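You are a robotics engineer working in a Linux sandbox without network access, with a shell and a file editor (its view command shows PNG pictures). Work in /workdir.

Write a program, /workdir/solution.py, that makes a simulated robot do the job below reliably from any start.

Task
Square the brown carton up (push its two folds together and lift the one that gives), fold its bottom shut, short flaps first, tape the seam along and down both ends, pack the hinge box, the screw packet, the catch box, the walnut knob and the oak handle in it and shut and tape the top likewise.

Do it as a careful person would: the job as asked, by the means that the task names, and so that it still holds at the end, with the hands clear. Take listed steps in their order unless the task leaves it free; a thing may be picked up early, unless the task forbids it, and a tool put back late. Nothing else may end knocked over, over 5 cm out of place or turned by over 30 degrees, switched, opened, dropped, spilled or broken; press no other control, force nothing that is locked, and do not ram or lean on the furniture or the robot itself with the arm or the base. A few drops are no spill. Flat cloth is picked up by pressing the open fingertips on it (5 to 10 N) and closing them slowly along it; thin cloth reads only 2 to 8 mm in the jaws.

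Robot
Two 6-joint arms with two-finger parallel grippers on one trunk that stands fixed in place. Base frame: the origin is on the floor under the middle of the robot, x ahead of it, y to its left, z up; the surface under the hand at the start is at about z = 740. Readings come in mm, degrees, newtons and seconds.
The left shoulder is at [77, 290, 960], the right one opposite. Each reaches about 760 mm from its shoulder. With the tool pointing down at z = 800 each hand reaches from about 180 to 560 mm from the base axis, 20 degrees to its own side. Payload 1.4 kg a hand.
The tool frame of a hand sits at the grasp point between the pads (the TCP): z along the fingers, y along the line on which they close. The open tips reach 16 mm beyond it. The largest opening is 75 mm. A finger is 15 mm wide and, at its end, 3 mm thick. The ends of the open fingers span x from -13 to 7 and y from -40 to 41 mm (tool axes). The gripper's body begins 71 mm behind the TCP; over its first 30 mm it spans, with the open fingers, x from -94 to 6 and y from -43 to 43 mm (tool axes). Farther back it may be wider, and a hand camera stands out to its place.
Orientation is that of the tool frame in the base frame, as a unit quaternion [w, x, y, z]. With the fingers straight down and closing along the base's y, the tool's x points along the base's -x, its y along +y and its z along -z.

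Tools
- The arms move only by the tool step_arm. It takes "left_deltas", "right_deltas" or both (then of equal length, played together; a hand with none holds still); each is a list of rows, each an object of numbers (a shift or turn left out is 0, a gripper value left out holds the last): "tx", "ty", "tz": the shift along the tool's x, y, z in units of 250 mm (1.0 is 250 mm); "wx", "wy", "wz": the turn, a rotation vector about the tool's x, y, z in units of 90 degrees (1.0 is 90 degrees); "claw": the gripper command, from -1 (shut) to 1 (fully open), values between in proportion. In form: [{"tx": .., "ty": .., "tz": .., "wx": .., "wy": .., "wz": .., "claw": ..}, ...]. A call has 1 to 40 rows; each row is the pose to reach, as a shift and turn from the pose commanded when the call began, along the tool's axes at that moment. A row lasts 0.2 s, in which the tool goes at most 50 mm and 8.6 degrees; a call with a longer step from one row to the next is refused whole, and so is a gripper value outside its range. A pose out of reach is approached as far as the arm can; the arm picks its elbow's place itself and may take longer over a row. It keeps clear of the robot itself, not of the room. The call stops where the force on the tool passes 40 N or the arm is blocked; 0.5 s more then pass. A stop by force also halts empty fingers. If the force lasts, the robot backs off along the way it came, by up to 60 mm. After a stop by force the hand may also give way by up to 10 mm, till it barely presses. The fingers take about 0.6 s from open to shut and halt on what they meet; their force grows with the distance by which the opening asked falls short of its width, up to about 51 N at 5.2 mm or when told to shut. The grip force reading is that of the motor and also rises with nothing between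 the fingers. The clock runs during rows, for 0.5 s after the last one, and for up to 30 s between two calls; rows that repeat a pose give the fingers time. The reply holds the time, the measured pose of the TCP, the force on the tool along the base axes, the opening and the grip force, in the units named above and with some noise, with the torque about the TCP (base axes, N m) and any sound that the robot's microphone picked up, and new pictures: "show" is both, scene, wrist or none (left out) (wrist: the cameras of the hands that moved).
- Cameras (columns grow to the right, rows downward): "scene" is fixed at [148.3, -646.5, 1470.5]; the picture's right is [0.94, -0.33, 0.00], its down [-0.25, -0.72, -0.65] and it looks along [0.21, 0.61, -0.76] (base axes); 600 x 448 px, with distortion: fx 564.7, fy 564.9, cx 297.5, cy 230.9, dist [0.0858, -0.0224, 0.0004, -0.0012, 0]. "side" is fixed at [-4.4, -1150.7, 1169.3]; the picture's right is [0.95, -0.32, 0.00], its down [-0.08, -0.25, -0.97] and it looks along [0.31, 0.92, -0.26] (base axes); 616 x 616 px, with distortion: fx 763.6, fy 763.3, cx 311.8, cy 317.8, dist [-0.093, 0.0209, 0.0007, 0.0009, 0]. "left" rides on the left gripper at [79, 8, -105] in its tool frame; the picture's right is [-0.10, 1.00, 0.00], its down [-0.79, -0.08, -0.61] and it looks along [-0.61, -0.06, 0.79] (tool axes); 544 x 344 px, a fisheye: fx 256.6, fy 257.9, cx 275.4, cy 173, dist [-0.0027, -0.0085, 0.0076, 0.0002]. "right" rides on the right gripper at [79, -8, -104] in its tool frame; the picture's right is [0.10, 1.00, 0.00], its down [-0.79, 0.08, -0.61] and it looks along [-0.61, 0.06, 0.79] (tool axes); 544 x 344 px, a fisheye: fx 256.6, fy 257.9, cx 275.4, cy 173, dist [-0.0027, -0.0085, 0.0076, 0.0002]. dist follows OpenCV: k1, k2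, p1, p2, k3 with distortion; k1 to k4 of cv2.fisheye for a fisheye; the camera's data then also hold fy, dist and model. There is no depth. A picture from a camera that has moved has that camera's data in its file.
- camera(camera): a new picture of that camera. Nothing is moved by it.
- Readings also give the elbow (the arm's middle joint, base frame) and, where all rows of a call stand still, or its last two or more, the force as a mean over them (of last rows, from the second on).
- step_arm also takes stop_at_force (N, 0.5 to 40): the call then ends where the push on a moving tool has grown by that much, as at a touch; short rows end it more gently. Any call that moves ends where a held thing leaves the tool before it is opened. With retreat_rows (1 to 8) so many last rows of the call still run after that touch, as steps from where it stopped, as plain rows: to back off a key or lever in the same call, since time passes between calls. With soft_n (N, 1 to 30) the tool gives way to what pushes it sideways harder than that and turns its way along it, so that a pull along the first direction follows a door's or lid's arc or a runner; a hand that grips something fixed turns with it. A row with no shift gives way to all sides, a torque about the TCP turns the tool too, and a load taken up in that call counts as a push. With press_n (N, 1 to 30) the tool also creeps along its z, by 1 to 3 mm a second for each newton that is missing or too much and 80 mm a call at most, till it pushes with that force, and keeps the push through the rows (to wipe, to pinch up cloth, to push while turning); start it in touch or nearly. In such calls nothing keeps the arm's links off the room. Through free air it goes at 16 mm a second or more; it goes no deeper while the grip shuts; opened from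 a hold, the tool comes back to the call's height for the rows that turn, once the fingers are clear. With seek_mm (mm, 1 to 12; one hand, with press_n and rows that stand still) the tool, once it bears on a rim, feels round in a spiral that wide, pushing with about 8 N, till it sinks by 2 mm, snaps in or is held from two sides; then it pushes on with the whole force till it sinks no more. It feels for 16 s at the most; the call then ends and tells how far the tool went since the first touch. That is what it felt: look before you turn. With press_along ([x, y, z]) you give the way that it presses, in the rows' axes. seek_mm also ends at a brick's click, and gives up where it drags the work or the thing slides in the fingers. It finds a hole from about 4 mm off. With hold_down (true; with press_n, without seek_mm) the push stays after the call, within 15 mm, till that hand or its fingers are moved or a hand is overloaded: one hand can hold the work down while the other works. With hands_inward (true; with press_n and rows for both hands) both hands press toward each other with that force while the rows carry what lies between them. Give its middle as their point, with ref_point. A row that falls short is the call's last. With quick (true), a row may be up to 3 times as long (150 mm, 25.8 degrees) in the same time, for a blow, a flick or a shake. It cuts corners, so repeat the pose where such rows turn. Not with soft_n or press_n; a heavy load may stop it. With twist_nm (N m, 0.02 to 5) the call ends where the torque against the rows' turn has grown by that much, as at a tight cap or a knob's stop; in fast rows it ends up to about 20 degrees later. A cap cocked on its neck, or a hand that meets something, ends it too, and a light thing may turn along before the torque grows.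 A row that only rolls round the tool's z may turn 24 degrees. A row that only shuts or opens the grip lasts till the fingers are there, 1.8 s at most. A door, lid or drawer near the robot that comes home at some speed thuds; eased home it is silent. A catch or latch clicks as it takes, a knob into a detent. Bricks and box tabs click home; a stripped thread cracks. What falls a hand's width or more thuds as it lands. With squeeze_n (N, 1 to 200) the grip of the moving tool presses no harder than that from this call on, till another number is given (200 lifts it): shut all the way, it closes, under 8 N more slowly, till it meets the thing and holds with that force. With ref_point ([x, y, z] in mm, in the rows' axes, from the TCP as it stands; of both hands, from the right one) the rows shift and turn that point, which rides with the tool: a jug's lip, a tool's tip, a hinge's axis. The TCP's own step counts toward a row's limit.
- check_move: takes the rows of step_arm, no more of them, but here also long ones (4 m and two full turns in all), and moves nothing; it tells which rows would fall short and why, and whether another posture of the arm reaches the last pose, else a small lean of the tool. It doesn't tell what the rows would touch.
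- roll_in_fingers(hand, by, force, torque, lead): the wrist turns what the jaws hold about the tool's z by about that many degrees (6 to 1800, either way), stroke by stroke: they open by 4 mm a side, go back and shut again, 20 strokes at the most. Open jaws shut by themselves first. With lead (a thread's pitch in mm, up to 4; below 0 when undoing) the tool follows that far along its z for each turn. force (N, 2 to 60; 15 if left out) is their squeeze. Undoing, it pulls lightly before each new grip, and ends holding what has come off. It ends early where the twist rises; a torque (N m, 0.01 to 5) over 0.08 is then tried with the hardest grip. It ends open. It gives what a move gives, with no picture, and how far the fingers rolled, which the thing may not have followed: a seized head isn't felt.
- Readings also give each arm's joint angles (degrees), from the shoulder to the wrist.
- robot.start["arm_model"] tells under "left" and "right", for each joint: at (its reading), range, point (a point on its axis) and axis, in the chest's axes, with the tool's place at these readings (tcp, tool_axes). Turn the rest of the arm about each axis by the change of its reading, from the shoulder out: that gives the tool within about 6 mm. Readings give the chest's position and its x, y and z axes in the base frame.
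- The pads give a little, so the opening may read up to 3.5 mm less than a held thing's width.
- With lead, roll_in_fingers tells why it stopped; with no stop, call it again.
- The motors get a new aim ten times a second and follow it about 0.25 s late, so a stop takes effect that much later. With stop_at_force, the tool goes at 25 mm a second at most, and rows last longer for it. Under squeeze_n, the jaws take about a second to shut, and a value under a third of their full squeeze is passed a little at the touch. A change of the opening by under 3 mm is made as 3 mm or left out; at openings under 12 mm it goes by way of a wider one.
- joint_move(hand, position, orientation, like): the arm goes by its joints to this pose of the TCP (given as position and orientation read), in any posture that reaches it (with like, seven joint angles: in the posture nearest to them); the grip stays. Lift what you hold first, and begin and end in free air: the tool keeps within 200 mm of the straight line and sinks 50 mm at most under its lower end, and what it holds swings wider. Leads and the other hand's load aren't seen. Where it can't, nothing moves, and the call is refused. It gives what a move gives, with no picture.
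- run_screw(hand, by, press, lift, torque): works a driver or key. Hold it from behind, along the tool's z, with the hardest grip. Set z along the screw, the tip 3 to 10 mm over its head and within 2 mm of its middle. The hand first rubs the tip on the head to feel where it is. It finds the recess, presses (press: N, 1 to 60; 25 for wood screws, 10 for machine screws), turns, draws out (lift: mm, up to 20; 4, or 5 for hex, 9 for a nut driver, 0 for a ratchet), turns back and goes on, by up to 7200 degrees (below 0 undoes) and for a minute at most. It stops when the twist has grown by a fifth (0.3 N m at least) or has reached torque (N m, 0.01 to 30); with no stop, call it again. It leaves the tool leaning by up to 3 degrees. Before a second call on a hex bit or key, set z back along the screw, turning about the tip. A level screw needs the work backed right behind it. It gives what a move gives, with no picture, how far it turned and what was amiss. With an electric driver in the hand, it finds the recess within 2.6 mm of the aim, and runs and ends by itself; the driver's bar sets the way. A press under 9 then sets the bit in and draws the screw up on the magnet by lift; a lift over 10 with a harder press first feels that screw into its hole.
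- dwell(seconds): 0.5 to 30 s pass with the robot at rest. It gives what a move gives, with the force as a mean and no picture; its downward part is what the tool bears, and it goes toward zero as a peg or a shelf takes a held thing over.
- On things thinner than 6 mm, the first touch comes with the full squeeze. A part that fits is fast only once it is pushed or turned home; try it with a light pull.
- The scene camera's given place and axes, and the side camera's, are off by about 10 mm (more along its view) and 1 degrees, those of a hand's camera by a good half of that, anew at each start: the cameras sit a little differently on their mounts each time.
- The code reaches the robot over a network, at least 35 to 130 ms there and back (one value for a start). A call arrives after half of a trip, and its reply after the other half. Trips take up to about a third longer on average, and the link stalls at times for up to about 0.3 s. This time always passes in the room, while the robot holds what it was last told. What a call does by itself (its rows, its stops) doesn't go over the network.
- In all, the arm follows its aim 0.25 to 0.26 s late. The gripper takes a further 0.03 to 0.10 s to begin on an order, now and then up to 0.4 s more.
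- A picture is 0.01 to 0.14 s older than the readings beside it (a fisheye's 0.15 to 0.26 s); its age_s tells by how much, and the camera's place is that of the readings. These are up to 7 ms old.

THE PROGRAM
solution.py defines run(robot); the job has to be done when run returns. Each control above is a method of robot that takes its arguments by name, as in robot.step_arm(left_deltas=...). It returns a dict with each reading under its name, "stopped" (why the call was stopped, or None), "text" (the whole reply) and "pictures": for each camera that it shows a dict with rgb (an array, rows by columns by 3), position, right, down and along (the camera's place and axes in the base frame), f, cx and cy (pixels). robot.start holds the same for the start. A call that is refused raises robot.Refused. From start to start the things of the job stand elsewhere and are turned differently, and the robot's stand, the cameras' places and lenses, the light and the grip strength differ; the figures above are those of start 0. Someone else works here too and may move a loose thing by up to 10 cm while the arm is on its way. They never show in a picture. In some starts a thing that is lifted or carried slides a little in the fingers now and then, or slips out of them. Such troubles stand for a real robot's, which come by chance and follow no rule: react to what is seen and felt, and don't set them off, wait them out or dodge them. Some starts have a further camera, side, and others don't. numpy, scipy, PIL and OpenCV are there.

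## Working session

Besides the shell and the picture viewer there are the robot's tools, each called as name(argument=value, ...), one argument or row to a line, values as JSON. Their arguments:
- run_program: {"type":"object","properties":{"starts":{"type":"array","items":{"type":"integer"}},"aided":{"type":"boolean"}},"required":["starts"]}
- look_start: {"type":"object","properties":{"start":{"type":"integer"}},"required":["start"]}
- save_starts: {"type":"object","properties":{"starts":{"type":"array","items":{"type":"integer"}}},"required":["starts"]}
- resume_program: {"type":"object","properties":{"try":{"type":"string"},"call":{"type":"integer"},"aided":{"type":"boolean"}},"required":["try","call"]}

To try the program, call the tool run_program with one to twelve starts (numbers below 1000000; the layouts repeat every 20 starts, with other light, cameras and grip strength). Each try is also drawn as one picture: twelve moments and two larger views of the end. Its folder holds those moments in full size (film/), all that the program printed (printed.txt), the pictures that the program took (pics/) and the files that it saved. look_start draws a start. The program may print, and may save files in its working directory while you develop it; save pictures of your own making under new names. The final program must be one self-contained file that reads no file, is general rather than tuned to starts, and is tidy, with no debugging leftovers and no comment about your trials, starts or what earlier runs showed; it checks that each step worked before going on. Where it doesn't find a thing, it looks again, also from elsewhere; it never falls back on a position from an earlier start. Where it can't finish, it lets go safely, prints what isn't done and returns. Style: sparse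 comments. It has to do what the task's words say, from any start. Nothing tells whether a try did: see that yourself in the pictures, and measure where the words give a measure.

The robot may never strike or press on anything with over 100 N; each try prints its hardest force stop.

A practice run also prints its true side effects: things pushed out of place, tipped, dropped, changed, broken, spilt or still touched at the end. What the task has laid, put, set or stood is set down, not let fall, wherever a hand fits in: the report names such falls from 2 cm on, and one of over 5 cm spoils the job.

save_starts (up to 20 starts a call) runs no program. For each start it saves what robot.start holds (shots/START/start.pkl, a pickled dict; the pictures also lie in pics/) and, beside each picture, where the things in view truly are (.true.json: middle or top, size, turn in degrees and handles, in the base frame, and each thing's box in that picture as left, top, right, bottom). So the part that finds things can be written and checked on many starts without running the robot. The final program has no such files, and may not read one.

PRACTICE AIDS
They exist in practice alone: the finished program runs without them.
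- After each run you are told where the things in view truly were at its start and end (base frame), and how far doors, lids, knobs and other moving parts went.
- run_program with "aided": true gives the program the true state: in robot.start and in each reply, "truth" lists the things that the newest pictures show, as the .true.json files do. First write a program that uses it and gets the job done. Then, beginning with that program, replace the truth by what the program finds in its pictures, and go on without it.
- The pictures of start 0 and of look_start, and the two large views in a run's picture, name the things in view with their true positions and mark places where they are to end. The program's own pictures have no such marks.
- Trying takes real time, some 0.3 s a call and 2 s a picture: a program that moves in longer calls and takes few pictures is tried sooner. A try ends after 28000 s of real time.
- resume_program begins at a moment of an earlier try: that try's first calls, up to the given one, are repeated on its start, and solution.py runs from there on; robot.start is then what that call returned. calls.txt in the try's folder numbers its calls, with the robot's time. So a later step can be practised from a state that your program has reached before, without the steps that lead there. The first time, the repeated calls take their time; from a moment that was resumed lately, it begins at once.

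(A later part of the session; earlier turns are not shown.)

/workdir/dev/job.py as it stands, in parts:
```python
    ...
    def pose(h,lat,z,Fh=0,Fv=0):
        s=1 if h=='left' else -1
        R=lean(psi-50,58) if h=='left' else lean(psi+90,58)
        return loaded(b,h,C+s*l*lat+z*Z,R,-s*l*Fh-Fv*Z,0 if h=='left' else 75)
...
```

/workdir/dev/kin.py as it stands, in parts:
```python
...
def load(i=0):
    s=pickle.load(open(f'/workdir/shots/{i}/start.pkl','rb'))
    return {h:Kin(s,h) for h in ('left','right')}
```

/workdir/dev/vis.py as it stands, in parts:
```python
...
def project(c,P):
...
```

run_program(
  starts=[2,21,5,8],
  aided=true,
)

```text
start 2: the program ran to its end; ended at 4 s after 1 calls; force stops 1, the hardest at 45 N; side effects: none; picture: runs/062_start2/film.png
truly, at the start (base frame, mm): brown carton middle [403.0, -121.0, 742.0], turned -77.0 degrees; hinge box middle [443.0, 331.0, 761.0], turned 74.0 degrees; brown carton inside top [362.0, -131.0, 808.0], turned -77.0 degrees; screw packet middle [536.0, 320.0, 763.0], turned 85.0 degrees; catch box middle [516.0, 219.0, 759.0], turned 78.0 degrees; walnut knob middle [421.0, 223.0, 765.0], turned -10.0 degrees; oak handle middle [454.0, 131.0, 760.0], turned -4.0 degrees; brown carton left bottom flap middle [320.0, -109.0, 748.0], turned to 0.0 degrees (shut 90.0, open 0.0); brown carton front bottom flap middle [323.0, -139.0, 742.0], turned to 0.0 degrees (shut 90.0, open 0.0); brown carton left wall middle [396.0, -92.0, 748.0], turned to 2.0 degrees (shut 90.0, open 0.0); brown carton left top flap middle [471.0, -74.0, 748.0], turned to 0.0 degrees (shut 90.0, open 0.0); brown carton back bottom flap middle [353.0, -266.0, 750.0], turned to 0.0 degrees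 (shut 90.0, open 0.0); brown carton front top flap middle [482.0, -103.0, 742.0], turned to 0.0 degrees (shut 90.0, open 0.0); brown carton back wall middle [432.0, -248.0, 750.0], turned to 178.0 degrees (shut 90.0, open 0.0); brown carton right bottom flap middle [363.0, -294.0, 744.0], turned to -0.0 degrees (shut 90.0, open 0.0); brown carton right wall middle [439.0, -277.0, 744.0], turned to 2.0 degrees (shut 90.0, open 0.0)
truly, at the end (base frame, mm): brown carton middle [403.0, -121.0, 742.0], turned -77.0 degrees; hinge box middle [443.0, 331.0, 761.0], turned 74.0 degrees; brown carton inside top [362.0, -131.0, 808.0], turned -77.0 degrees; screw packet middle [536.0, 320.0, 763.0], turned 85.0 degrees; catch box middle [516.0, 219.0, 759.0], turned 78.0 degrees; walnut knob middle [421.0, 223.0, 765.0], turned -10.0 degrees; oak handle middle [454.0, 131.0, 760.0], turned -4.0 degrees; brown carton right bottom flap middle [363.0, -294.0, 744.0], turned to -0.0 degrees (shut 90.0, open 0.0); fittings board middle [472.0, 235.0, 744.0], turned -10.0 degrees; brown carton back bottom flap middle [353.0, -266.0, 750.0], turned to 0.0 degrees (shut 90.0, open 0.0); blue tape gun middle [519.0, -542.0, 769.0], turned -1.0 degrees; brown carton right wall middle [439.0, -277.0, 744.0], turned to 2.0 degrees (shut 90.0, open 0.0); brown carton back wall middle [432.0, -248.0, 750.0], turned to 178.0 degrees (shut 90.0, open 0.0); brown carton right top flap middle [514.0, -259.0, 744.0], turned to -0.0 degrees (shut 90.0, open 0.0); brown carton back top flap middle [511.0, -229.0, 750.0], turned to 0.0 degrees (shut 90.0, open 0.0); brown carton front bottom flap middle [323.0, -139.0, 742.0], turned to 0.0 degrees (shut 90.0, open 0.0)
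truly, parts that move: brown carton left bottom flap turns from 90 (shut) to 0 (open) degrees: 0 at the start, 0 to 0 on the way, 0 at the end; brown carton front bottom flap turns from 90 (shut) to 0 (open) degrees: 0 at the start, 0 to 0 on the way, 0 at the end; brown carton left wall turns from 90 (shut) to 0 (open) degrees: 2 at the start, 2 to 2 on the way, 2 at the end; brown carton left top flap turns from 90 (shut) to 0 (open) degrees: 0 at the start, 0 to 0 on the way, 0 at the end; brown carton back bottom flap turns from 90 (shut) to 0 (open) degrees: 0 at the start, 0 to 0 on the way, 0 at the end; brown carton front top flap turns from 90 (shut) to 0 (open) degrees: 0 at the start, 0 to 0 on the way, 0 at the end; brown carton back wall turns from 90 (shut) to 0 (open) degrees: 178 at the start, 178 to 178 on the way, 178 at the end; brown carton right bottom flap turns from 90 (shut) to 0 (open) degrees: -0 at the start, -0 to -0 on the way, -0 at the end
1 go l p[344.5 328.6 993. ] e[ 14.5 -71.4  13. ] er[-17.4  -4.6  -8.8] F[ 0.7 -4.4  1.3] o70.4 g0.1 q[-17 -10 114  52  71   2] | r p[ 309.1 -456.6  976.9] e[ 9.1 13.4 -3.1] er[0.7 1.  1.6] F[-1.2  1.5 -1.8] o75.1 g0.0 q[-32  -8 113  51  91   1] stopped in row 17 (left hand): the force on the tool passed its limit at 45 N (the readings are from after the stop); the commanded pose is now the measured one
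ABORT

start 21: the program ran to its end; ended at 92 s after 54 calls; force stops 1, the hardest at 42 N; side effects: none; picture: runs/062_start21/film.png
truly, at the start (base frame, mm): brown carton middle [423.0, -116.0, 742.0], turned -93.0 degrees; hinge box middle [612.0, 183.0, 761.0], turned -51.0 degrees; brown carton inside top [381.0, -114.0, 808.0], turned -93.0 degrees; screw packet middle [549.0, 113.0, 763.0], turned -40.0 degrees; catch box middle [477.0, 187.0, 759.0], turned -47.0 degrees; walnut knob middle [535.0, 262.0, 765.0], turned -135.0 degrees; oak handle middle [441.0, 288.0, 760.0], turned -129.0 degrees; brown carton left bottom flap middle [347.0, -82.0, 748.0], turned to 0.0 degrees (shut 90.0, open 0.0); brown carton front bottom flap middle [342.0, -112.0, 742.0], turned to 0.0 degrees (shut 90.0, open 0.0); brown carton back bottom flap middle [335.0, -241.0, 750.0], turned to 0.0 degrees (shut 90.0, open 0.0); brown carton left wall middle [424.0, -86.0, 748.0], turned to 2.0 degrees (shut 90.0, open 0.0); brown carton right bottom flap middle [338.0, -272.0, 744.0], turned to -0.0 degrees (shut 90.0, open 0.0); brown carton back wall middle [417.0, -245.0, 750.0], turned to 178.0 degrees (shut 90.0, open 0.0); brown carton right wall middle [415.0, -276.0, 744.0], turned to 2.0 degrees (shut 90.0, open 0.0); fittings board middle [515.0, 214.0, 744.0], turned -135.0 degrees; brown carton left top flap middle [502.0, -89.0, 748.0], turned to 0.0 degrees (shut 90.0, open 0.0)
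truly, at the end (base frame, mm): brown carton middle [423.0, -116.0, 742.0], turned -93.0 degrees; hinge box middle [612.0, 183.0, 761.0], turned -51.0 degrees; brown carton inside top [381.0, -114.0, 808.0], turned -93.0 degrees; screw packet middle [549.0, 113.0, 763.0], turned -40.0 degrees; catch box middle [477.0, 187.0, 759.0], turned -47.0 degrees; walnut knob middle [535.0, 262.0, 765.0], turned -135.0 degrees; oak handle middle [441.0, 288.0, 760.0], turned -129.0 degrees; blue tape gun middle [438.0, -567.0, 769.0], turned 22.0 degrees; fittings board middle [515.0, 214.0, 744.0], turned -135.0 degrees; brown carton right bottom flap middle [338.0, -272.0, 744.0], turned to -0.0 degrees (shut 90.0, open 0.0); brown carton back bottom flap middle [335.0, -241.0, 750.0], turned to 0.0 degrees (shut 90.0, open 0.0); brown carton right wall middle [415.0, -276.0, 744.0], turned to 2.0 degrees (shut 90.0, open 0.0); brown carton back wall middle [417.0, -245.0, 750.0], turned to 178.0 degrees (shut 90.0, open 0.0); brown carton right top flap middle [493.0, -279.0, 744.0], turned to -0.0 degrees (shut 90.0, open 0.0); brown carton back top flap middle [498.0, -249.0, 750.0], turned to 0.0 degrees (shut 90.0, open 0.0); brown carton front bottom flap middle [342.0, -112.0, 742.0], turned to 0.0 degrees (shut 90.0, open 0.0)
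truly, parts that move: brown carton left bottom flap turns from 90 (shut) to 0 (open) degrees: 0 at the start, 0 to 0 on the way, 0 at the end; brown carton front bottom flap turns from 90 (shut) to 0 (open) degrees: 0 at the start, 0 to 0 on the way, 0 at the end; brown carton back bottom flap turns from 90 (shut) to 0 (open) degrees: 0 at the start, 0 to 0 on the way, 0 at the end; brown carton left wall turns from 90 (shut) to 0 (open) degrees: 2 at the start, 2 to 2 on the way, 2 at the end; brown carton right bottom flap turns from 90 (shut) to 0 (open) degrees: -0 at the start, -0 to -0 on the way, -0 at the end; brown carton back wall turns from 90 (shut) to 0 (open) degrees: 178 at the start, 178 to 178 on the way, 178 at the end; brown carton right wall turns from 90 (shut) to 0 (open) degrees: 2 at the start, 2 to 2 on the way, 2 at the end; brown carton left top flap turns from 90 (shut) to 0 (open) degrees: 0 at the start, 0 to 0 on the way, 0 at the end
11 go l p[321.8 -15.8 843.7] e[5.4 0.6 5. ] er[ 4.4 -1.4 -2.3] F[ 0.8 -0.8 -0.8] o75.0 g0.0 q[ 60  17 131 -10 125  41] left hand out of reach, approached as far as the arm can: row 8 (row 8: the arm would meet the robot's body; short by 8.0 mm and 5.0 degrees)
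54 go l p[380.6 347.3 993.7] e[ 50.6 -52.7  13.7] er[-12.5 -12.6 -10.8] F[-0.5 -3.2 -1.1] o71.6 g0.0 q[-18  -9 115  41  72   0] stopped in row 17 (left hand): the force on the tool passed its limit at 42 N (the readings are from after the stop); the commanded pose is now the measured one
ABORT

start 5: the program ran to its end; ended at 175 s after 100 calls; force stops 0; side effects: none; picture: runs/062_start5/film.png
truly, at the start (base frame, mm): brown carton middle [418.0, -114.0, 742.0], turned -79.0 degrees; hinge box middle [352.0, 194.0, 761.0], turned -130.0 degrees; brown carton inside top [377.0, -123.0, 808.0], turned -79.0 degrees; screw packet middle [272.0, 243.0, 763.0], turned -119.0 degrees; catch box middle [332.0, 327.0, 759.0], turned -126.0 degrees; walnut knob middle [416.0, 284.0, 765.0], turned 146.0 degrees; oak handle middle [425.0, 381.0, 760.0], turned 152.0 degrees; brown carton left bottom flap middle [336.0, -100.0, 748.0], turned to 0.0 degrees (shut 90.0, open 0.0); brown carton front bottom flap middle [339.0, -130.0, 742.0], turned to 0.0 degrees (shut 90.0, open 0.0); brown carton left wall middle [412.0, -85.0, 748.0], turned to 2.0 degrees (shut 90.0, open 0.0); brown carton left top flap middle [488.0, -69.0, 748.0], turned to 0.0 degrees (shut 90.0, open 0.0); fittings board middle [365.0, 295.0, 744.0], turned 146.0 degrees; brown carton back bottom flap middle [364.0, -258.0, 750.0], turned to 0.0 degrees (shut 90.0, open 0.0); brown carton front top flap middle [498.0, -98.0, 742.0], turned to 0.0 degrees (shut 90.0, open 0.0); brown carton back wall middle [444.0, -242.0, 750.0], turned to 178.0 degrees (shut 90.0, open 0.0); brown carton right bottom flap middle [374.0, -287.0, 744.0], turned to -0.0 degrees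 (shut 90.0, open 0.0)
truly, at the end (base frame, mm): brown carton middle [418.0, -114.0, 742.0], turned -79.0 degrees; hinge box middle [352.0, 194.0, 761.0], turned -130.0 degrees; brown carton inside top [377.0, -123.0, 808.0], turned -79.0 degrees; screw packet middle [272.0, 243.0, 763.0], turned -119.0 degrees; catch box middle [332.0, 327.0, 759.0], turned -126.0 degrees; walnut knob middle [416.0, 284.0, 765.0], turned 146.0 degrees; oak handle middle [425.0, 381.0, 760.0], turned 152.0 degrees; fittings board middle [365.0, 295.0, 744.0], turned 146.0 degrees; brown carton right bottom flap middle [374.0, -287.0, 744.0], turned to -0.0 degrees (shut 90.0, open 0.0); brown carton back bottom flap middle [364.0, -258.0, 750.0], turned to 0.0 degrees (shut 90.0, open 0.0); blue tape gun middle [525.0, -449.0, 769.0], turned 9.0 degrees; brown carton right wall middle [450.0, -271.0, 744.0], turned to 2.0 degrees (shut 90.0, open 0.0); brown carton back wall middle [444.0, -242.0, 750.0], turned to 178.0 degrees (shut 90.0, open 0.0); brown carton right top flap middle [526.0, -256.0, 744.0], turned to -0.0 degrees (shut 90.0, open 0.0); brown carton back top flap middle [524.0, -226.0, 750.0], turned to 0.0 degrees (shut 90.0, open 0.0); brown carton front bottom flap middle [339.0, -130.0, 742.0], turned to 0.0 degrees (shut 90.0, open 0.0)
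truly, parts that move: brown carton left bottom flap turns from 90 (shut) to 0 (open) degrees: 0 at the start, 0 to 0 on the way, 0 at the end; brown carton front bottom flap turns from 90 (shut) to 0 (open) degrees: 0 at the start, 0 to 0 on the way, 0 at the end; brown carton left wall turns from 90 (shut) to 0 (open) degrees: 2 at the start, 2 to 2 on the way, 2 at the end; brown carton left top flap turns from 90 (shut) to 0 (open) degrees: 0 at the start, 0 to 0 on the way, 0 at the end; brown carton back bottom flap turns from 90 (shut) to 0 (open) degrees: 0 at the start, 0 to 0 on the way, 0 at the end; brown carton front top flap turns from 90 (shut) to 0 (open) degrees: 0 at the start, 0 to 0 on the way, 0 at the end; brown carton back wall turns from 90 (shut) to 0 (open) degrees: 178 at the start, 178 to 178 on the way, 178 at the end; brown carton right bottom flap turns from 90 (shut) to 0 (open) degrees: -0 at the start, -0 to -0 on the way, -0 at the end
49

start 8: the program ran to its end; ended at 180 s after 106 calls; force stops 1, the hardest at 40 N; side effects: none; picture: runs/062_start8/film.png
truly, at the start (base frame, mm): brown carton middle [465.0, -179.0, 742.0], turned -92.0 degrees; hinge box middle [516.0, 198.0, 761.0], turned 154.0 degrees; brown carton inside top [423.0, -178.0, 808.0], turned -92.0 degrees; screw packet middle [544.0, 288.0, 763.0], turned 165.0 degrees; catch box middle [639.0, 250.0, 759.0], turned 158.0 degrees; walnut knob middle [618.0, 158.0, 765.0], turned 70.0 degrees; oak handle middle [714.0, 173.0, 760.0], turned 76.0 degrees; brown carton left bottom flap middle [388.0, -146.0, 748.0], turned to 0.0 degrees (shut 90.0, open 0.0); brown carton front bottom flap middle [384.0, -176.0, 742.0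], turned to 0.0 degrees (shut 90.0, open 0.0); brown carton left wall middle [466.0, -149.0, 748.0], turned to 2.0 degrees (shut 90.0, open 0.0); brown carton back bottom flap middle [380.0, -306.0, 750.0], turned to 0.0 degrees (shut 90.0, open 0.0); brown carton right bottom flap middle [383.0, -336.0, 744.0], turned to -0.0 degrees (shut 90.0, open 0.0); brown carton back wall middle [461.0, -309.0, 750.0], turned to 178.0 degrees (shut 90.0, open 0.0); brown carton left top flap middle [543.0, -151.0, 748.0], turned to 0.0 degrees (shut 90.0, open 0.0); brown carton right wall middle [460.0, -339.0, 744.0], turned to 2.0 degrees (shut 90.0, open 0.0); brown carton front top flap middle [546.0, -181.0, 742.0], turned to 0.0 degrees (shut 90.0, open 0.0)
truly, at the end (base frame, mm): brown carton middle [465.0, -179.0, 742.0], turned -92.0 degrees; hinge box middle [516.0, 198.0, 761.0], turned 154.0 degrees; brown carton inside top [423.0, -178.0, 808.0], turned -92.0 degrees; screw packet middle [544.0, 288.0, 763.0], turned 165.0 degrees; catch box middle [639.0, 250.0, 759.0], turned 158.0 degrees; walnut knob middle [618.0, 158.0, 765.0], turned 70.0 degrees; oak handle middle [714.0, 173.0, 760.0], turned 76.0 degrees; brown carton right bottom flap middle [383.0, -336.0, 744.0], turned to -0.0 degrees (shut 90.0, open 0.0); blue tape gun middle [443.0, -552.0, 769.0], turned 20.0 degrees; brown carton back bottom flap middle [380.0, -306.0, 750.0], turned to 0.0 degrees (shut 90.0, open 0.0); brown carton right wall middle [460.0, -339.0, 744.0], turned to 2.0 degrees (shut 90.0, open 0.0); brown carton back wall middle [461.0, -309.0, 750.0], turned to 178.0 degrees (shut 90.0, open 0.0); brown carton right top flap middle [538.0, -341.0, 744.0], turned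 to -0.0 degrees (shut 90.0, open 0.0); brown carton back top flap middle [543.0, -311.0, 750.0], turned to 0.0 degrees (shut 90.0, open 0.0); brown carton front bottom flap middle [384.0, -176.0, 742.0], turned to 0.0 degrees (shut 90.0, open 0.0); fittings board middle [616.0, 210.0, 744.0], turned 70.0 degrees
truly, parts that move: brown carton left bottom flap turns from 90 (shut) to 0 (open) degrees: 0 at the start, 0 to 0 on the way, 0 at the end; brown carton front bottom flap turns from 90 (shut) to 0 (open) degrees: 0 at the start, 0 to 0 on the way, 0 at the end; brown carton left wall turns from 90 (shut) to 0 (open) degrees: 2 at the start, 2 to 2 on the way, 2 at the end; brown carton back bottom flap turns from 90 (shut) to 0 (open) degrees: 0 at the start, 0 to 0 on the way, 0 at the end; brown carton right bottom flap turns from 90 (shut) to 0 (open) degrees: -0 at the start, -0 to -0 on the way, -0 at the end; brown carton back wall turns from 90 (shut) to 0 (open) degrees: 178 at the start, 178 to 178 on the way, 178 at the end; brown carton left top flap turns from 90 (shut) to 0 (open) degrees: 0 at the start, 0 to 0 on the way, 0 at the end; brown carton right wall turns from 90 (shut) to 0 (open) degrees: 2 at the start, 2 to 2 on the way, 2 at the end
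3 go l p[361.7 335.6 978.3] e[-71.2 386.8  93.7] er[10.7 15.4 54.8] F[ 0.5 -2.5  5.6] o74.5 g0.0 q[-12  -6 111  50  81   2] stopped in row 4 (left hand): the force on the tool passed its limit at 40 N (the readings are from after the stop); the commanded pose is now the measured one
14 go l p[321.  -10.8 836.8] e[ 4.6  5.6 -1.9] er[ 2.3 -3.  -5.3] F[0.4 0.5 1.9] o74.9 g0.0 q[ 60  17 136 -20 122  37] left hand out of reach, approached as far as the arm can: row 7 (row 7: the arm would meet the robot's body; short by 4.0 mm and 3.0 degrees)
51
```

```bash
mkdir -p /workdir/src; cd /workdir; cat > src/10_geometry.py <<'E'
"""Square a flat carton up, tape its bottom, pack five fittings and tape its top (mm, degrees, N)."""
import itertools

import cv2
import numpy as np
from scipy.spatial.transform import Rotation

X, Y, Z = np.eye(3)
HANDS = ("left", "right")
CORNERS = np.array(list(itertools.product((0, 1), repeat=3)), float)
CUBE_EDGES = [(i, j) for i in range(8) for j in range(i) if abs(CORNERS[i] - CORNERS[j]).sum() == 1]


class Failed(Exception):
    """A step did not work."""


def vec(*values):
    return np.array(values, float)


def norm(v):
    return np.linalg.norm(v, axis=-1)


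def wrap(angle, period=360):
    return (angle + period / 2) % period - period / 2


def azimuth(v):
    return np.degrees(np.arctan2(v[1], v[0]))


def heading(angle):
    """Level unit vectors along an azimuth and to its left."""
    c, s = np.cos(np.radians(angle)), np.sin(np.radians(angle))
    return vec(c, s, 0), vec(-s, c, 0)


def turn(axis, angle):
    x, y, z = axis
    k = np.array([[0, -z, y], [z, 0, -x], [-y, x, 0]])
    angle = np.radians(angle)
    return np.eye(3) + np.sin(angle) * k + (1 - np.cos(angle)) * k @ k


def turn_by(rotvec):
    angle = norm(rotvec)
    return turn(rotvec / angle, angle) if angle > 1e-9 else np.eye(3)


def lean(az, tilt, roll=0):
    """Tool axes with the fingers leaning from straight down toward an azimuth, camera underneath at roll 0."""
    return turn(Z, az) @ turn(Y, 180 - tilt) @ turn(Z, roll)


def block(x0, x1, y0, y1, z0, z1):
    return vec(x0, y0, z0) + CORNERS * vec(x1 - x0, y1 - y0, z1 - z0)
E
cat > src/20_arm.py <<'E'


# ---------------------------------------------------------------- arm kinematics

SHOULDER = {"left": vec(60, 300, 960), "right": vec(60, -300, 960)}
UPPER, FORE, WRIST, FORE_BEND = 264, 252.2, 74, 13.76
GRASP_POINT = vec(44, 0, 166.3)
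TIP = 16
LIMITS = np.array([[-140, -88, 22, -88, -88, -118], [140, 118, 175, 88, 88, 118]], float)
FLANGE = np.array([[0, 0, 1], [0, 1, 0], [-1, 0, 0]], float)


def chain(hand, q):
    """TCP, tool axes, and a point on each joint's axis with its direction."""
    out, side = heading(q[0])
    angles = np.radians([q[1], q[1] + q[2] - FORE_BEND, q[1] + q[2] + q[3]])
    links = vec(UPPER, FORE, WRIST)[:, None] * (np.sin(angles)[:, None] * out + np.cos(angles)[:, None] * Z)
    points = SHOULDER[hand] + np.cumsum([0 * out, 20 * out, *links, 0 * out], axis=0)
    pitched = turn(Z, q[0]) @ turn(Y, q[1] + q[2] + q[3] - 90)
    R = pitched @ turn(Z, q[4]) @ turn(X, q[5]) @ FLANGE
    return points[4] + R @ GRASP_POINT, R, points, np.array([Z, side, side, side, pitched[:, 2], R[:, 2]])


def forward(hand, q):
    return chain(hand, q)[:2]


def inverse(hand, p, R):
    """Joint angles for a pose; beyond reach the elbow angle runs on below its limit."""
    w = p - R @ GRASP_POINT - SHOULDER[hand]
    az = azimuth(w)
    m = turn(Z, -az) @ R @ FLANGE.T
    pitch = np.arctan2(-m[2, 0], m[0, 0])
    r, z = np.hypot(w[0], w[1]) - 20 - WRIST * np.cos(pitch), w[2] + WRIST * np.sin(pitch)
    excess = max(0, np.hypot(r, z) - (UPPER + FORE - 1))
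    d = max(np.hypot(r, z) - excess, 20)
    lift = np.degrees(np.arctan2(r, z) - np.arccos((UPPER ** 2 + d * d - FORE ** 2) / (2 * UPPER * d)))
    elbow = 180 + FORE_BEND - np.degrees(np.arccos((UPPER ** 2 + FORE ** 2 - d * d) / (2 * UPPER * FORE)))
    return vec(az, lift, elbow - excess, wrap(np.degrees(pitch) + 90 - lift - elbow),
               np.degrees(np.arcsin(np.clip(m[1, 0], -1, 1))), np.degrees(np.arctan2(-m[1, 2], m[1, 1])))


def joint_margin(q):
    return min((q - LIMITS[0]).min(), (LIMITS[1] - q).min())
E
cat > dev/mk.py <<'E'
import glob,sys,types
def source(): return ''.join(open(f).read() for f in sorted(glob.glob('/workdir/src/*.py')))
def module():
    open('/tmp/sol.py','w').write(source()); sys.path.insert(0,'/tmp'); import sol; return sol
if __name__=='__main__':
    s=source()
    for f in sys.argv[1:]: s+='\n\n'+open(f).read()
    open('/workdir/solution.py','w').write(s); print(len(s.split('\n')),'lines')
else: module()
E
cat > /tmp/t3.py <<'E'
import sys; sys.path.insert(0,'/workdir/dev')
import mk,pickle; from sol import *; import vis
np.set_printoptions(precision=1,suppress=True,linewidth=200)
D,T=pickle.load(open('/workdir/runs/062_start5/cal.pkl','rb'))
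for h,c,r in D[1::6]:
    p=vec(*r[h+'_position']); w=r[h+'_orientation']; R=Rotation.from_quat([*w[1:],w[0]]).as_matrix(); q=inverse(h,p,R)
    j=np.array(r[h+'_joint angles'])[[0,1,3,4,5,6]]; sg=1 if h=='right' else -1; j=vec(sg*j[0],j[1],j[2],j[3],sg*(90-j[4]),sg*j[5])
    print(h,q-j,forward(h,q)[0]-p,R.T@(c['position']-p),(R.T@np.array([c['right'],c['down'],c['along']]).T).T.ravel()*1000)
ims=[]
for i in (3,30):
    h,c,r=D[i]; p=vec(*r[h+'_position']); w=r[h+'_orientation']; R=Rotation.from_quat([*w[1:],w[0]]).as_matrix(); im=cv2.resize(c['rgb'][...,::-1],None,fx=1.4,fy=1.4,interpolation=cv2.INTER_CUBIC)
    for s in (-1,1):
        for P in ([0,s*37.5,16],[7,s*37.5,-55],[7,s*62,-55],[7,s*43,-71],[-94,s*37.5,-65],[-94,s*43,-71],[7,s*43,-100]):
            u=vis.project(c,p+R@vec(*P))*1.4; cv2.circle(im,(int(u[0]),int(u[1])),3,(0,255,0),-1)
    ims.append(im)
cv2.imwrite('/workdir/v/m.png',np.hstack(ims))
E
python3 /tmp/t3.py
```

```text
left [-0.1  0.   0.   0.  -0.   0. ] [-0.  0. -0.] [  79.2    7.7 -106.1] [ -97.1  995.2   -0.  -787.   -76.8 -612.2 -609.3  -59.4  790.8]
left [-0.  -0.  -0.1  0.3  0.  -0. ] [ 0. -0.  0.] [  79.2    7.5 -106.6] [ -99.2  995.    -1.8 -786.8  -79.5 -612.  -609.1  -59.4  790.9]
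left [ 0.1 -0.1  0.   0.1 -0.  -0.1] [ 0. -0.  0.] [  78.9    7.6 -106.2] [ -99.2  995.1    0.  -786.3  -78.4 -612.8 -609.9  -60.8  790.2]
left [ 0.   0.1  0.  -0.1  0.   0. ] [ 0. -0.  0.] [  79.2    7.6 -106.4] [ -97.6  995.3    0.3 -787.   -77.  -612.2 -609.2  -60.1  790.8]
right [-0.1  0.  -0.1  0.   0.1  0. ] [0. 0. 0.] [  79.7   -7.3 -105.2] [  97.5  995.2    1.5 -786.4   78.1 -612.9 -610.    58.5  790.2]
right [ 0.1 -0.   0.  -0.1 -0.1  0. ] [ 0. -0.  0.] [  79.5   -7.6 -105.5] [  96.7  995.4   -1.  -786.7   75.8 -612.7 -609.7   60.1  790.4]
right [-0.   0.1 -0.1  0.1 -0.1 -0. ] [0. 0. 0.] [  79.5   -7.5 -105.2] [  98.9  995.1    0.2 -785.7   78.2 -613.6 -610.6   60.6  789.7]
right [-0.   0.1 -0.1  0.2 -0.   0.1] [ 0. -0.  0.] [  79.3   -7.7 -105.4] [  98.1  995.2   -0.4 -786.9   77.4 -612.2 -609.3   60.3  790.7]
```

View /workdir/v/m.png

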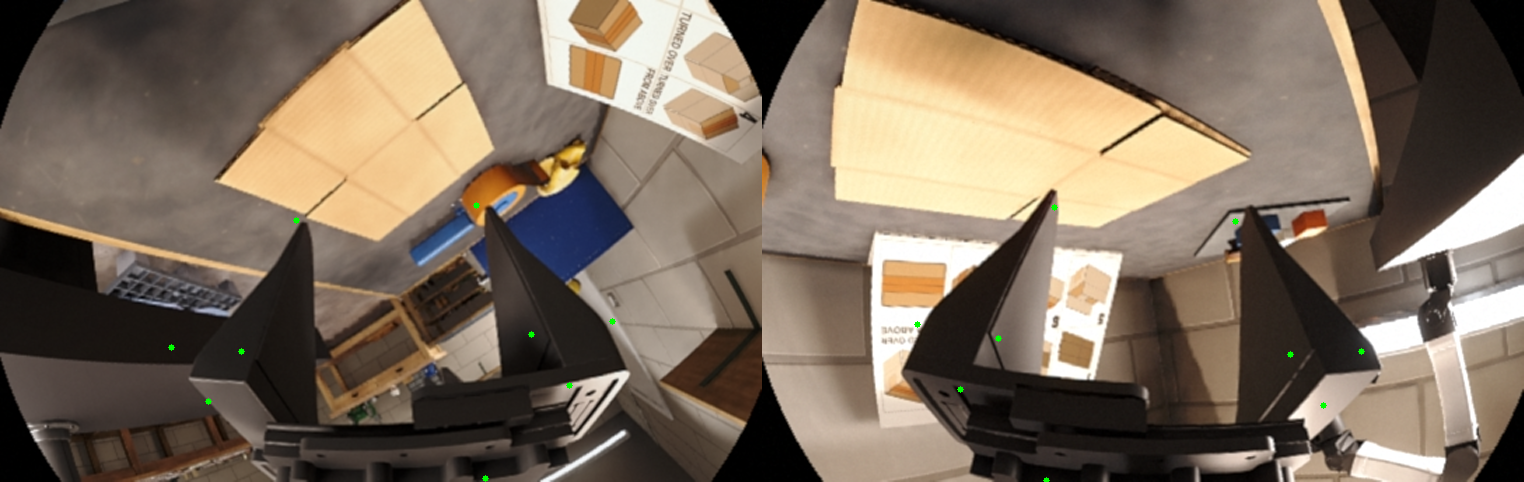

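```bash
cd /workdir; cat > src/30_view.py <<'E'


# ---------------------------------------------------------------- pictures

def project(lens, pose, points):
    """Pixels of base-frame points; those outside the field go far off the picture."""
    x, y, z = np.moveaxis((points - pose[0]) @ pose[1], -1, 0)
    k = lens["dist"]
    if lens["model"] == "fisheye":
        r = np.hypot(x, y) + 1e-9
        t = np.arctan2(r, z)
        s = t * np.polyval([*k[3::-1], 1], t * t) / r
        u, v, seen = x * s, y * s, t < 1.4
    else:
        a, b = x / np.maximum(z, 1), y / np.maximum(z, 1)
        r2 = a * a + b * b
        s = 1 + r2 * (k[0] + r2 * (k[1] + r2 * k[4]))
        u = a * s + 2 * k[2] * a * b + k[3] * (r2 + 2 * a * a)
        v = b * s + 2 * k[3] * a * b + k[2] * (r2 + 2 * b * b)
        seen = r2 < 1.2
    return np.where(seen[..., None], np.stack([lens["f"] * u + lens["cx"], lens["fy"] * v + lens["cy"]], -1), -1e4)


def rays(lens, pose, pixels):
    m = (np.asarray(pixels, float) - (lens["cx"], lens["cy"])) / (lens["f"], lens["fy"])
    k = lens["dist"]
    fisheye = lens["model"] == "fisheye"
    r = t = norm(m)[..., None] + 1e-9
    for _ in range(5):
        t = r / np.polyval([*k[3::-1], 1] if fisheye else [k[4], k[1], k[0], 1], t * t)
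    t = t if fisheye else np.arctan(t)
    return np.concatenate([m / r * np.sin(t), np.cos(t)], -1) @ pose[1].T


def sample(image, pixels, border=0):
    uv = np.float32(pixels).reshape(-1, pixels.shape[-2], 2)
    values = cv2.remap(image, uv[..., 0], uv[..., 1], cv2.INTER_LINEAR, borderValue=border)
    return values.reshape(pixels.shape[:-1] + image.shape[2:])


def rim_points(faces, count):
    """Points along each side of each face."""
    t = np.arange(count)[:, None] / count
    return faces[:, :, None] * (1 - t) + np.roll(faces, -1, 1)[:, :, None] * t


def silhouette(lens, pose, faces):
    mask = np.zeros(lens["rgb"].shape[:2], np.uint8)
    for outline in project(lens, pose, rim_points(faces, 6)).reshape(len(faces), -1, 2):
        outline = outline[outline[:, 0] > -1e3]
        if len(outline) > 2:
            cv2.fillPoly(mask, [np.int32(outline * 8)], 1, shift=3)
    return mask
E
cat > /tmp/t4.py <<'E'
import sys; sys.path.insert(0,'/workdir/dev')
import mk,pickle; from sol import *
from scipy.optimize import least_squares
np.set_printoptions(precision=1,suppress=True,linewidth=200)
def flat(x,d=np.zeros(4)):
    u,v=heading(x[2]); o=vec(x[0],x[1],740)
    q=lambda u0,u1,w,z0,z1:[o+u0*u-w*v+z0*Z,o+u1*u-w*v+z1*Z,o+u1*u+w*v+z1*Z,o+u0*u+w*v+z0*Z]
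    return np.array([q(-95-d[0],36,110+d[2],7.5,11.5),q(36,225+d[1],114+d[3],11.5,11.5)])
def tool(r,h): w=r[h+'_orientation']; return vec(*r[h+'_position']),Rotation.from_quat([*w[1:],w[0]]).as_matrix()
def campose(c): return np.array(c['position']),Rotation.from_matrix(np.array([c['right'],c['down'],c['along']]).T).as_matrix()
def blind(c,p,R):
    m=np.zeros(c['rgb'].shape[:2],np.uint8)
    for s in (-1,1):
        P=np.array([[0,s*37,16],[0,s*41,16],[7,s*37,-55],[7,s*60,-55],[-94,s*37,-65],[7,s*60,-71],[7,s*37,-71]])
        cv2.fillConvexPoly(m,cv2.convexHull(np.int32(project(c,campose(c),p+P@R.T))),1)
    m[270:]=1; yy,xx=np.indices(m.shape); m[np.hypot(xx-c['cx'],yy-c['cy'])>285]=1
    return cv2.dilate(m,np.ones((29,29),np.uint8))
def edges(c,pose,F,bl,reach,shift=(0,0)):
    g=cv2.GaussianBlur(c['rgb'].astype(np.float32)@np.float32([2,0,-1]),(0,0),.7)
    P=rim_points(F,24); A=P[:,:,1:].reshape(-1,3); B=(P[:,:,1:]*1.05-.05*P[:,:,:-1]).reshape(-1,3)
    a=project(c,pose,A); t=project(c,pose,B)-a; n=t[:,::-1]*[1,-1]/(norm(t)[:,None]+1e-9)
    m=silhouette(c,pose,F).astype(np.float32); s=sample(m,a-2.5*n)-sample(m,a+2.5*n); n*=np.sign(s)[:,None]
    ok=(abs(s)>.9)&(sample(bl,a+shift,1)==0)
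    d=np.arange(-reach-1,reach+1.1,.5); prof=sample(g,a[:,None]+shift+d[:,None]*n[:,None],np.nan); drop=np.nan_to_num(prof[:,:-4]-prof[:,4:]); d=d[2:-2]
    j=drop.argmax(1); pk=drop.max(1); w=np.maximum(drop-.5*pk[:,None],0)*(abs(d-d[j][:,None])<2.6); off=(w*d).sum(1)/(w.sum(1)+1e-9)
    ok&=pk>25
    return np.flatnonzero(ok),(a+shift+off[:,None]*n)[ok],n[ok]
def mv(pose,x): return pose[0]+x[:3],turn_by(x[3:6])@pose[1]
if __name__=='__main__':
  OUT={}
  for st in (5,8):
    D,T=pickle.load(open(f'/workdir/runs/062_start{st}/cal.pkl','rb')); C=vec(*T['brown carton']['centre'][:2],T['brown carton']['yaw']); F=flat(C); A=rim_points(F,24)[:,:,1:].reshape(-1,3)
    for h,c,r in D[1:]:
        p,R=tool(r,h); bl=blind(c,p,R); P0=campose(c); x=np.zeros(6)
        for reach in (25,18,10,5,3,3):
            i,uv,n=edges(c,mv(P0,x),F,bl,reach)
            o=least_squares(lambda x:np.r_[((project(c,mv(P0,x),A[i])-uv)*n).sum(1),x[:3]/(30 if reach<10 else 2)],x,loss='cauchy',f_scale=max(.5,reach/5)); x=o.x
        OUT.setdefault(st,[]).append((h,c,r,i,uv,n,x,C))
        if st==5: print(h[0],inverse(h,p,R).round().astype(int),x,len(i),np.median(abs(o.fun)).round(2))
  pickle.dump(OUT,open('/tmp/edges.pkl','wb'))
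E
python3 /tmp/t4.py | awk 'NR%2==1'
```

```text
l [-35  20 112  18   1 -10] [ 1.6 10.6 -3.8  1.9  2.7 -1.2] 104 0.16
l [-37   8 117  16 -18  67] [ -3.   13.9 -14.5   2.    1.5  -0.1] 124 0.15
l [-20  23 131  -2 -59  81] [  1.8  10.7 -11.7   1.7   2.3  -0.5] 133 0.17
l [-33  22 119 -21 -40  90] [ -0.6  13.  -20.6   1.7   1.7   0.9] 114 0.38
l [-24   9 134  -3 -57 -11] [ 7.  12.6 -1.6  1.6  3.  -1.9] 100 0.24
l [-48   6 130  -8  -2 -22] [  8.4  12.2 -12.4   2.8   1.8  -2. ] 121 0.36
l [-60  21  80  55  21 -31] [  8.   17.4 -12.2   2.5   1.6  -2. ] 110 0.41
l [-44  24  89  60 -35  45] [ -9.3   7.7 -10.6   3.7  -1.8  -0.7] 91 0.12
l [-23  15 124  47 -63  75] [ 4.1 13.  -5.4  1.8  1.7 -0.7] 121 0.11
l [-21  11 126  23 -32 -55] [13.2  7.   0.6  0.7  3.2 -1.5] 117 0.27
l [-14  25 115   3 -59 -91] [ 9.3  5.5 -4.6 -0.2  2.7 -1. ] 127 0.17
l [-34  40  62  54 -38 -55] [ 9.   5.4 -0.9  1.6  3.1 -1.4] 110 0.3
r [-11   1 101  65   2  -8] [ 1.3 18.5  8.  -2.7 -1.2 -3.6] 133 0.38
r [ 18   2 127  30  -1  13] [ 2.4 17.2  0.6 -0.9 -2.4 -3.9] 113 0.6
r [  7 -25 150  -1 -13 -52] [-6.4 21.1 15.8 -0.5 -1.3 -3.5] 132 0.41
r [-10  16 120  40  38 -52] [-7.4 12.4  8.6 -2.2 -0.5 -3.5] 109 0.53
r [-10  -8 128  43  31 -25] [-4.1 18.2  8.4 -2.2 -0.8 -4.2] 129 0.42
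r [ -9 -10 123  66  25 -61] [-6.5 17.9 10.8 -2.4 -0.9 -3.7] 115 0.57
r [-14  35  92  80  48 -40] [  0.7   0.  -15.1  -0.   -0.7  -1.3] 104 0.5
r [  44   -6  139   52  -43 -101] [-17.7  -5.5  -0.4   3.   -4.2  -0.3] 100 0.16
r [ 64  23 131 -10 -53  93] [10.7 -3.9  0.5  4.9 -4.2 -2.1] 82 0.86
r [ 59  33  93  40 -42  71] [11.7  9.6 -4.5  1.4 -3.3 -3. ] 124 0.37
r [ 38  13  90  81 -28  41] [  4.4  26.  -10.4  -0.9  -4.   -2.8] 134 0.35
r [ 61  52  45  79 -32  65] [-0.9  4.7 -3.4  2.  -3.2 -1.1] 101 0.2
```

```bash
cd /workdir; cat > /tmp/t5.py <<'E'
from t4 import *
OUT=pickle.load(open('/tmp/edges.pkl','rb'))
def grav(h,q):
    p,R,P,Ax=chain(h,q); t=np.zeros(6)
    for m,c,n in ((1.2,(P[1]+P[2])/2,2),(.9,(P[2]+P[3])/2,3),(.45,P[4]*.6+P[3]*.4,4),(.4,P[4]+20*R[:,2],5),(.7,P[4]+80*R[:,2]+10*R[:,0],6)):
        t[:n]+=(np.cross(Ax,(c-P)/1000)@(-9.8*m*Z))[:n]
    return t
def pose(h,c,r,B):
    p,R=tool(r,h); q=inverse(h,p,R); t=r.setdefault('t'+h,grav(h,q)) if 't'+h not in r else r['t'+h]; P0=campose(c); g=lambda k,n=6:B.get(k,np.zeros(n))
    p2,R2=forward(h,q+g('off')+g('flex')*t+g('play')*np.tanh(t/.03)+g('dir')*r['dir']+g('gain')*(q-vec(0,20,110,30,0,0))/100)
    b=g('base'); Rb=turn_by(b[3:]); p2=SHOULDER[h]+b[:3]+Rb@(p2-SHOULDER[h]); R2=Rb@R2
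    m=g('mount'); return p2+R2@(R.T@(P0[0]-p)+m[:3]),R2@turn_by(m[3:])@R.T@P0[1]
SD=dict(off=[2]*6,flex=[.5]*6,play=[1]*6,dir=[1]*6,gain=[2]*6,base=[3,3,3,.5,.5,.5],mount=[4,4,4,.4,.4,.4],dims=[2]*4,bias=[1],obj=[.3,.3,.3])
def solve(obs,keys,show=True):
    sz=np.cumsum([0]+[len(SD[k]) for k in keys]); sd=np.concatenate([SD[k] for k in keys]); un=lambda x:{k:x[a:b] for k,a,b in zip(keys,sz,sz[1:])}
    def res(x):
        B=un(x); A=rim_points(flat(obs[0][7]+B['obj'],B['dims']),24)[:,:,1:].reshape(-1,3)
        return np.concatenate([((project(c,pose(h,c,r,B),A[i])-uv)*n).sum(1)+B['bias'] for h,c,r,i,uv,n,*_ in obs])
    x=np.zeros(sz[-1])
    for s in (20,8,3,1.5,1,1):
        r=res(x); J=np.array([(res(x+e*.02)-r)/.02 for e in np.eye(len(x))]).T; w=1/(1+(r/s)**2)/5
        H=J.T@(J*w[:,None])+np.diag(sd**-2.); x=x-np.linalg.solve(H,J.T@(w*r)+x/sd**2)
    r=res(x); np.set_printoptions(precision=2); print('  med',np.median(abs(r)).round(2),'p80',np.percentile(abs(r),80).round(2),*[f'{k}{v}' for k,v in un(x).items()] if show else keys[3:])
if __name__=='__main__':
  for st in (5,8):
    for h in HANDS:
        obs=[o for o in OUT[st] if o[0]==h]; prev=np.zeros(6); print(st,h)
        for o in obs: q=inverse(h,*tool(o[2],h)); o[2]['dir']=np.sign(q-prev); prev=q
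        base=['dims','bias','obj','off','mount']
        for ex in ([],['flex'],['flex','base'],['flex','gain'],['flex','dir']): solve(obs,base+ex,ex==['flex'])
        solve(obs,base+['flex','play'])
E
cd /tmp; time python3 t5.py
```

```text
5 left
  med 0.76 p80 1.47 off mount
  med 0.65 p80 1.3 dims[0.88 2.05 2.59 0.78] bias[0.51] obj[-0.21 -0.09  2.08] off[ 1.21  0.46 -0.24  1.99  0.04 -0.35] mount[ 3.4  -4.08 -4.82 -0.11  0.79  0.08] flex[ 0.    0.01  0.1   0.29 -0.22 -0.06]
  med 0.51 p80 1.16 off mount flex base
  med 0.65 p80 1.28 off mount flex gain
  med 0.59 p80 1.21 off mount flex dir
  med 0.61 p80 1.28 dims[0.94 2.2  2.68 0.92] bias[0.45] obj[-0.21 -0.1   2.07] off[ 1.22  0.42 -0.15  1.97  0.04 -0.32] mount[ 3.13 -4.08 -5.08 -0.1   0.83  0.08] flex[ 0.   -0.    0.09  0.18 -0.07  0.04] play[ 0.    0.1  -0.04  0.12 -0.05 -0.11]
5 right
  med 0.63 p80 1.48 off mount
  med 0.55 p80 1.27 dims[-3.1   1.31  3.1  -0.52] bias[0.06] obj[ 0.19 -0.09  1.16] off[ 0.64 -2.02  1.52 -2.47 -1.42  1.67] mount[-3.48 -0.93 -0.16  0.01 -0.44  0.1 ] flex[ 0.    0.12 -0.02  0.28  0.3   0.28]
  med 0.48 p80 1.09 off mount flex base
  med 0.54 p80 1.2 off mount flex gain
  med 0.51 p80 1.16 off mount flex dir
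  med 0.52 p80 1.25 dims[-3.07  1.53  2.91 -0.64] bias[0.27] obj[ 0.17 -0.1   1.16] off[ 0.55 -1.45  0.99 -2.3  -1.42  1.6 ] mount[-2.5  -0.77 -0.68 -0.03 -0.57  0.09] flex[ 0.    0.11 -0.01  0.12  0.    0.03] play[ 0.   -0.36  0.25  0.08  0.14  0.19]
8 left
  med 0.67 p80 1.54 off mount
  med 0.6 p80 1.41 dims[ 1.6  -3.15  2.19 -0.68] bias[0.17] obj[-0.28  0.08  1.72] off[ 1.99  0.54 -0.91  2.34 -2.96  0.46] mount[-3.27  5.59  5.76  0.53  0.43 -0.11] flex[0.   0.03 0.09 0.44 0.91 0.18]
  med 0.48 p80 1.25 off mount flex base
  med 0.54 p80 1.37 off mount flex gain
  med 0.55 p80 1.35 off mount flex dir
  med 0.57 p80 1.45 dims[ 1.42 -3.19  2.06 -0.79] bias[0.26] obj[-0.28  0.08  1.69] off[ 1.98  0.58 -0.88  2.11 -2.97  0.47] mount[-3.03  5.62  5.51  0.53  0.39 -0.11] flex[0.   0.02 0.11 0.36 0.99 0.01] play[ 0.    0.15 -0.22  0.31 -0.04  0.1 ]
8 right
  med 0.98 p80 2.12 off mount
  med 0.81 p80 1.76 dims[-0.41  6.29  6.58  3.23] bias[1.28] obj[-0.67 -0.15 -0.29] off[-1.31  1.65 -0.74  4.91  0.64  0.51] mount[ 5.63  4.61  0.15  0.04 -0.99 -0.09] flex[ 0.   -0.12 -0.46  0.92  0.11  0.15]
  med 0.53 p80 1.24 off mount flex base
  med 0.73 p80 1.44 off mount flex gain
  med 0.75 p80 1.6 off mount flex dir
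  med 0.8 p80 1.76 dims[-0.23  6.08  6.48  3.1 ] bias[1.41] obj[-0.63 -0.15 -0.25] off[-1.27  1.4  -0.81  5.01  0.62  0.54] mount[ 6.31  4.35 -0.02  0.   -1.04 -0.08] flex[ 0.   -0.12 -0.42  0.93  0.12  0.04] play[ 0.    0.35 -0.2  -0.09 -0.02  0.2 ]
real	0m25.325s
user	0m40.087s
sys	0m0.084s
```

```bash
cd /tmp; cat > t6.py <<'E'
from t5 import *
import t5
SD['obj']=[.3,.3,.1]; SD['base']=[10,10,10,1,1,1]; SD['lens']=[2,2,2,2]; SD['link']=[2]*3
import sol
def solve(obs,keys,show=True):
    sz=np.cumsum([0]+[len(SD[k]) for k in keys]); sd=np.concatenate([SD[k] for k in keys]); un=lambda x:{k:x[a:b] for k,a,b in zip(keys,sz,sz[1:])}
    obs=[list(o) for o in obs]
    def res(x):
        B=un(x); A=rim_points(flat(obs[0][7]+B['obj'],B['dims']),24)[:,:,1:].reshape(-1,3); L=B.get('lens',np.zeros(4))
        le=lambda c: dict(c,f=c['f']+L[0],fy=c['fy']+L[0],cx=c['cx']+L[1],cy=c['cy']+L[2],dist=np.array(c['dist'])+[L[3]/200,0,0,0])
        return np.concatenate([((project(le(c),pose(h,c,r,B),A[i])-uv)*n).sum(1)+B['bias'] for h,c,r,i,uv,n,*_ in obs])
    x=np.zeros(sz[-1])
    for s in (20,8,3,1.5,1,.7,.5,.5):
        if s<2:
            B=un(x)
            for o in obs: o[3:6]=edges(o[1],pose(*o[:3],B),flat(o[7]+B['obj'],B['dims']),blind(o[1],*tool(o[2],o[0])),4)
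        r=res(x); J=np.array([(res(x+e*.02)-r)/.02 for e in np.eye(len(x))]).T; w=1/(1+(r/s)**2)/5
        H=J.T@(J*w[:,None])+np.diag(sd**-2.); x=x-np.linalg.solve(H,J.T@(w*r)+x/sd**2)
    r=res(x); np.set_printoptions(precision=2); print('  med',np.median(abs(r)).round(2),'p80',np.percentile(abs(r),80).round(2),*[f'{k}{v}' for k,v in un(x).items()] if show else keys[3:])
    return obs,un(x)
if __name__=='__main__':
  for st in (5,8):
    for h in HANDS:
        obs=[o for o in OUT[st] if o[0]==h]; prev=np.zeros(6); print(st,h)
        for o in obs: q=inverse(h,*tool(o[2],h)); o[2]['dir']=np.sign(q-prev); prev=q
        obs,B=solve(obs,['dims','bias','obj','off','mount','flex','base','lens'])
  ims=[]
  for h,c,r,i,uv,n,*_ in obs[::4][:6]:
    A=rim_points(flat(obs[0][7]+B['obj'],B['dims']),24)[:,:,1:].reshape(-1,3); a=project(c,pose(h,c,r,B),A[i]); im=c['rgb'][...,::-1].copy()
    for p,q in zip(a,uv): cv2.line(im,tuple(np.int32(p)),tuple(np.int32(p+6*(q-p))),(255,0,0))
    ims.append(im[:280,40:500])
  cv2.imwrite('/workdir/v/m.png',np.vstack([np.hstack(ims[:3]),np.hstack(ims[3:])]))
E
time python3 t6.py
```

```text
5 left
  med 0.49 p80 1.15 dims[-0.91 -1.07  2.84  1.03] bias[-0.19] obj[-0.02 -0.01  0.02] off[-0.7  -0.15  0.54  2.24 -0.34 -0.55] mount[ 3.14 -4.45 -3.3  -0.19  0.42  0.08] flex[0.   0.07 0.04 0.28 0.06 0.02] base[17.28  6.37 -1.72  0.64 -1.05 -0.18] lens[-0.88  0.07  0.55  0.02]
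5 right
  med 0.49 p80 1.14 dims[-0.56 -0.66  3.37 -0.33] bias[0.26] obj[ 0.01 -0.01  0.01] off[-0.43 -0.04  0.48 -2.55 -1.44  1.47] mount[-2.3  -0.84  2.02 -0.09 -0.04  0.08] flex[ 0.    0.05 -0.01  0.41  0.61  0.17] base[-9.24  7.2   2.98  0.4  -0.52 -0.11] lens[ 0.79  0.83 -1.74 -0.57]
8 left
  med 0.49 p80 1.33 dims[-1.79 -1.96  2.77 -0.12] bias[-0.42] obj[-0.02 -0.    0.02] off[ 0.16 -0.08 -0.17  2.43 -3.06  0.13] mount[-2.81  4.39  4.9   0.3   0.19 -0.09] flex[0.   0.05 0.09 0.24 1.08 0.1 ] base[18.78  3.56  4.22  0.53 -0.06  0.04] lens[-0.02  0.55  0.55 -0.15]
8 right
  med 0.36 p80 1.21 dims[-0.97 -0.82  1.76  0.53] bias[0.26] obj[-0.01 -0.   -0.  ] off[-0.59 -0.55  0.47  3.4   0.78  0.63] mount[ 2.78  3.47 -0.95  0.07 -0.29 -0.05] flex[ 0.    0.03 -0.02  0.39  0.53  0.12] base[15.08  1.83 -1.97 -0.14 -0.12 -0.15] lens[ 0.44 -0.47 -2.87  0.09]
real	0m9.802s
user	0m12.640s
sys	0m0.611s
```

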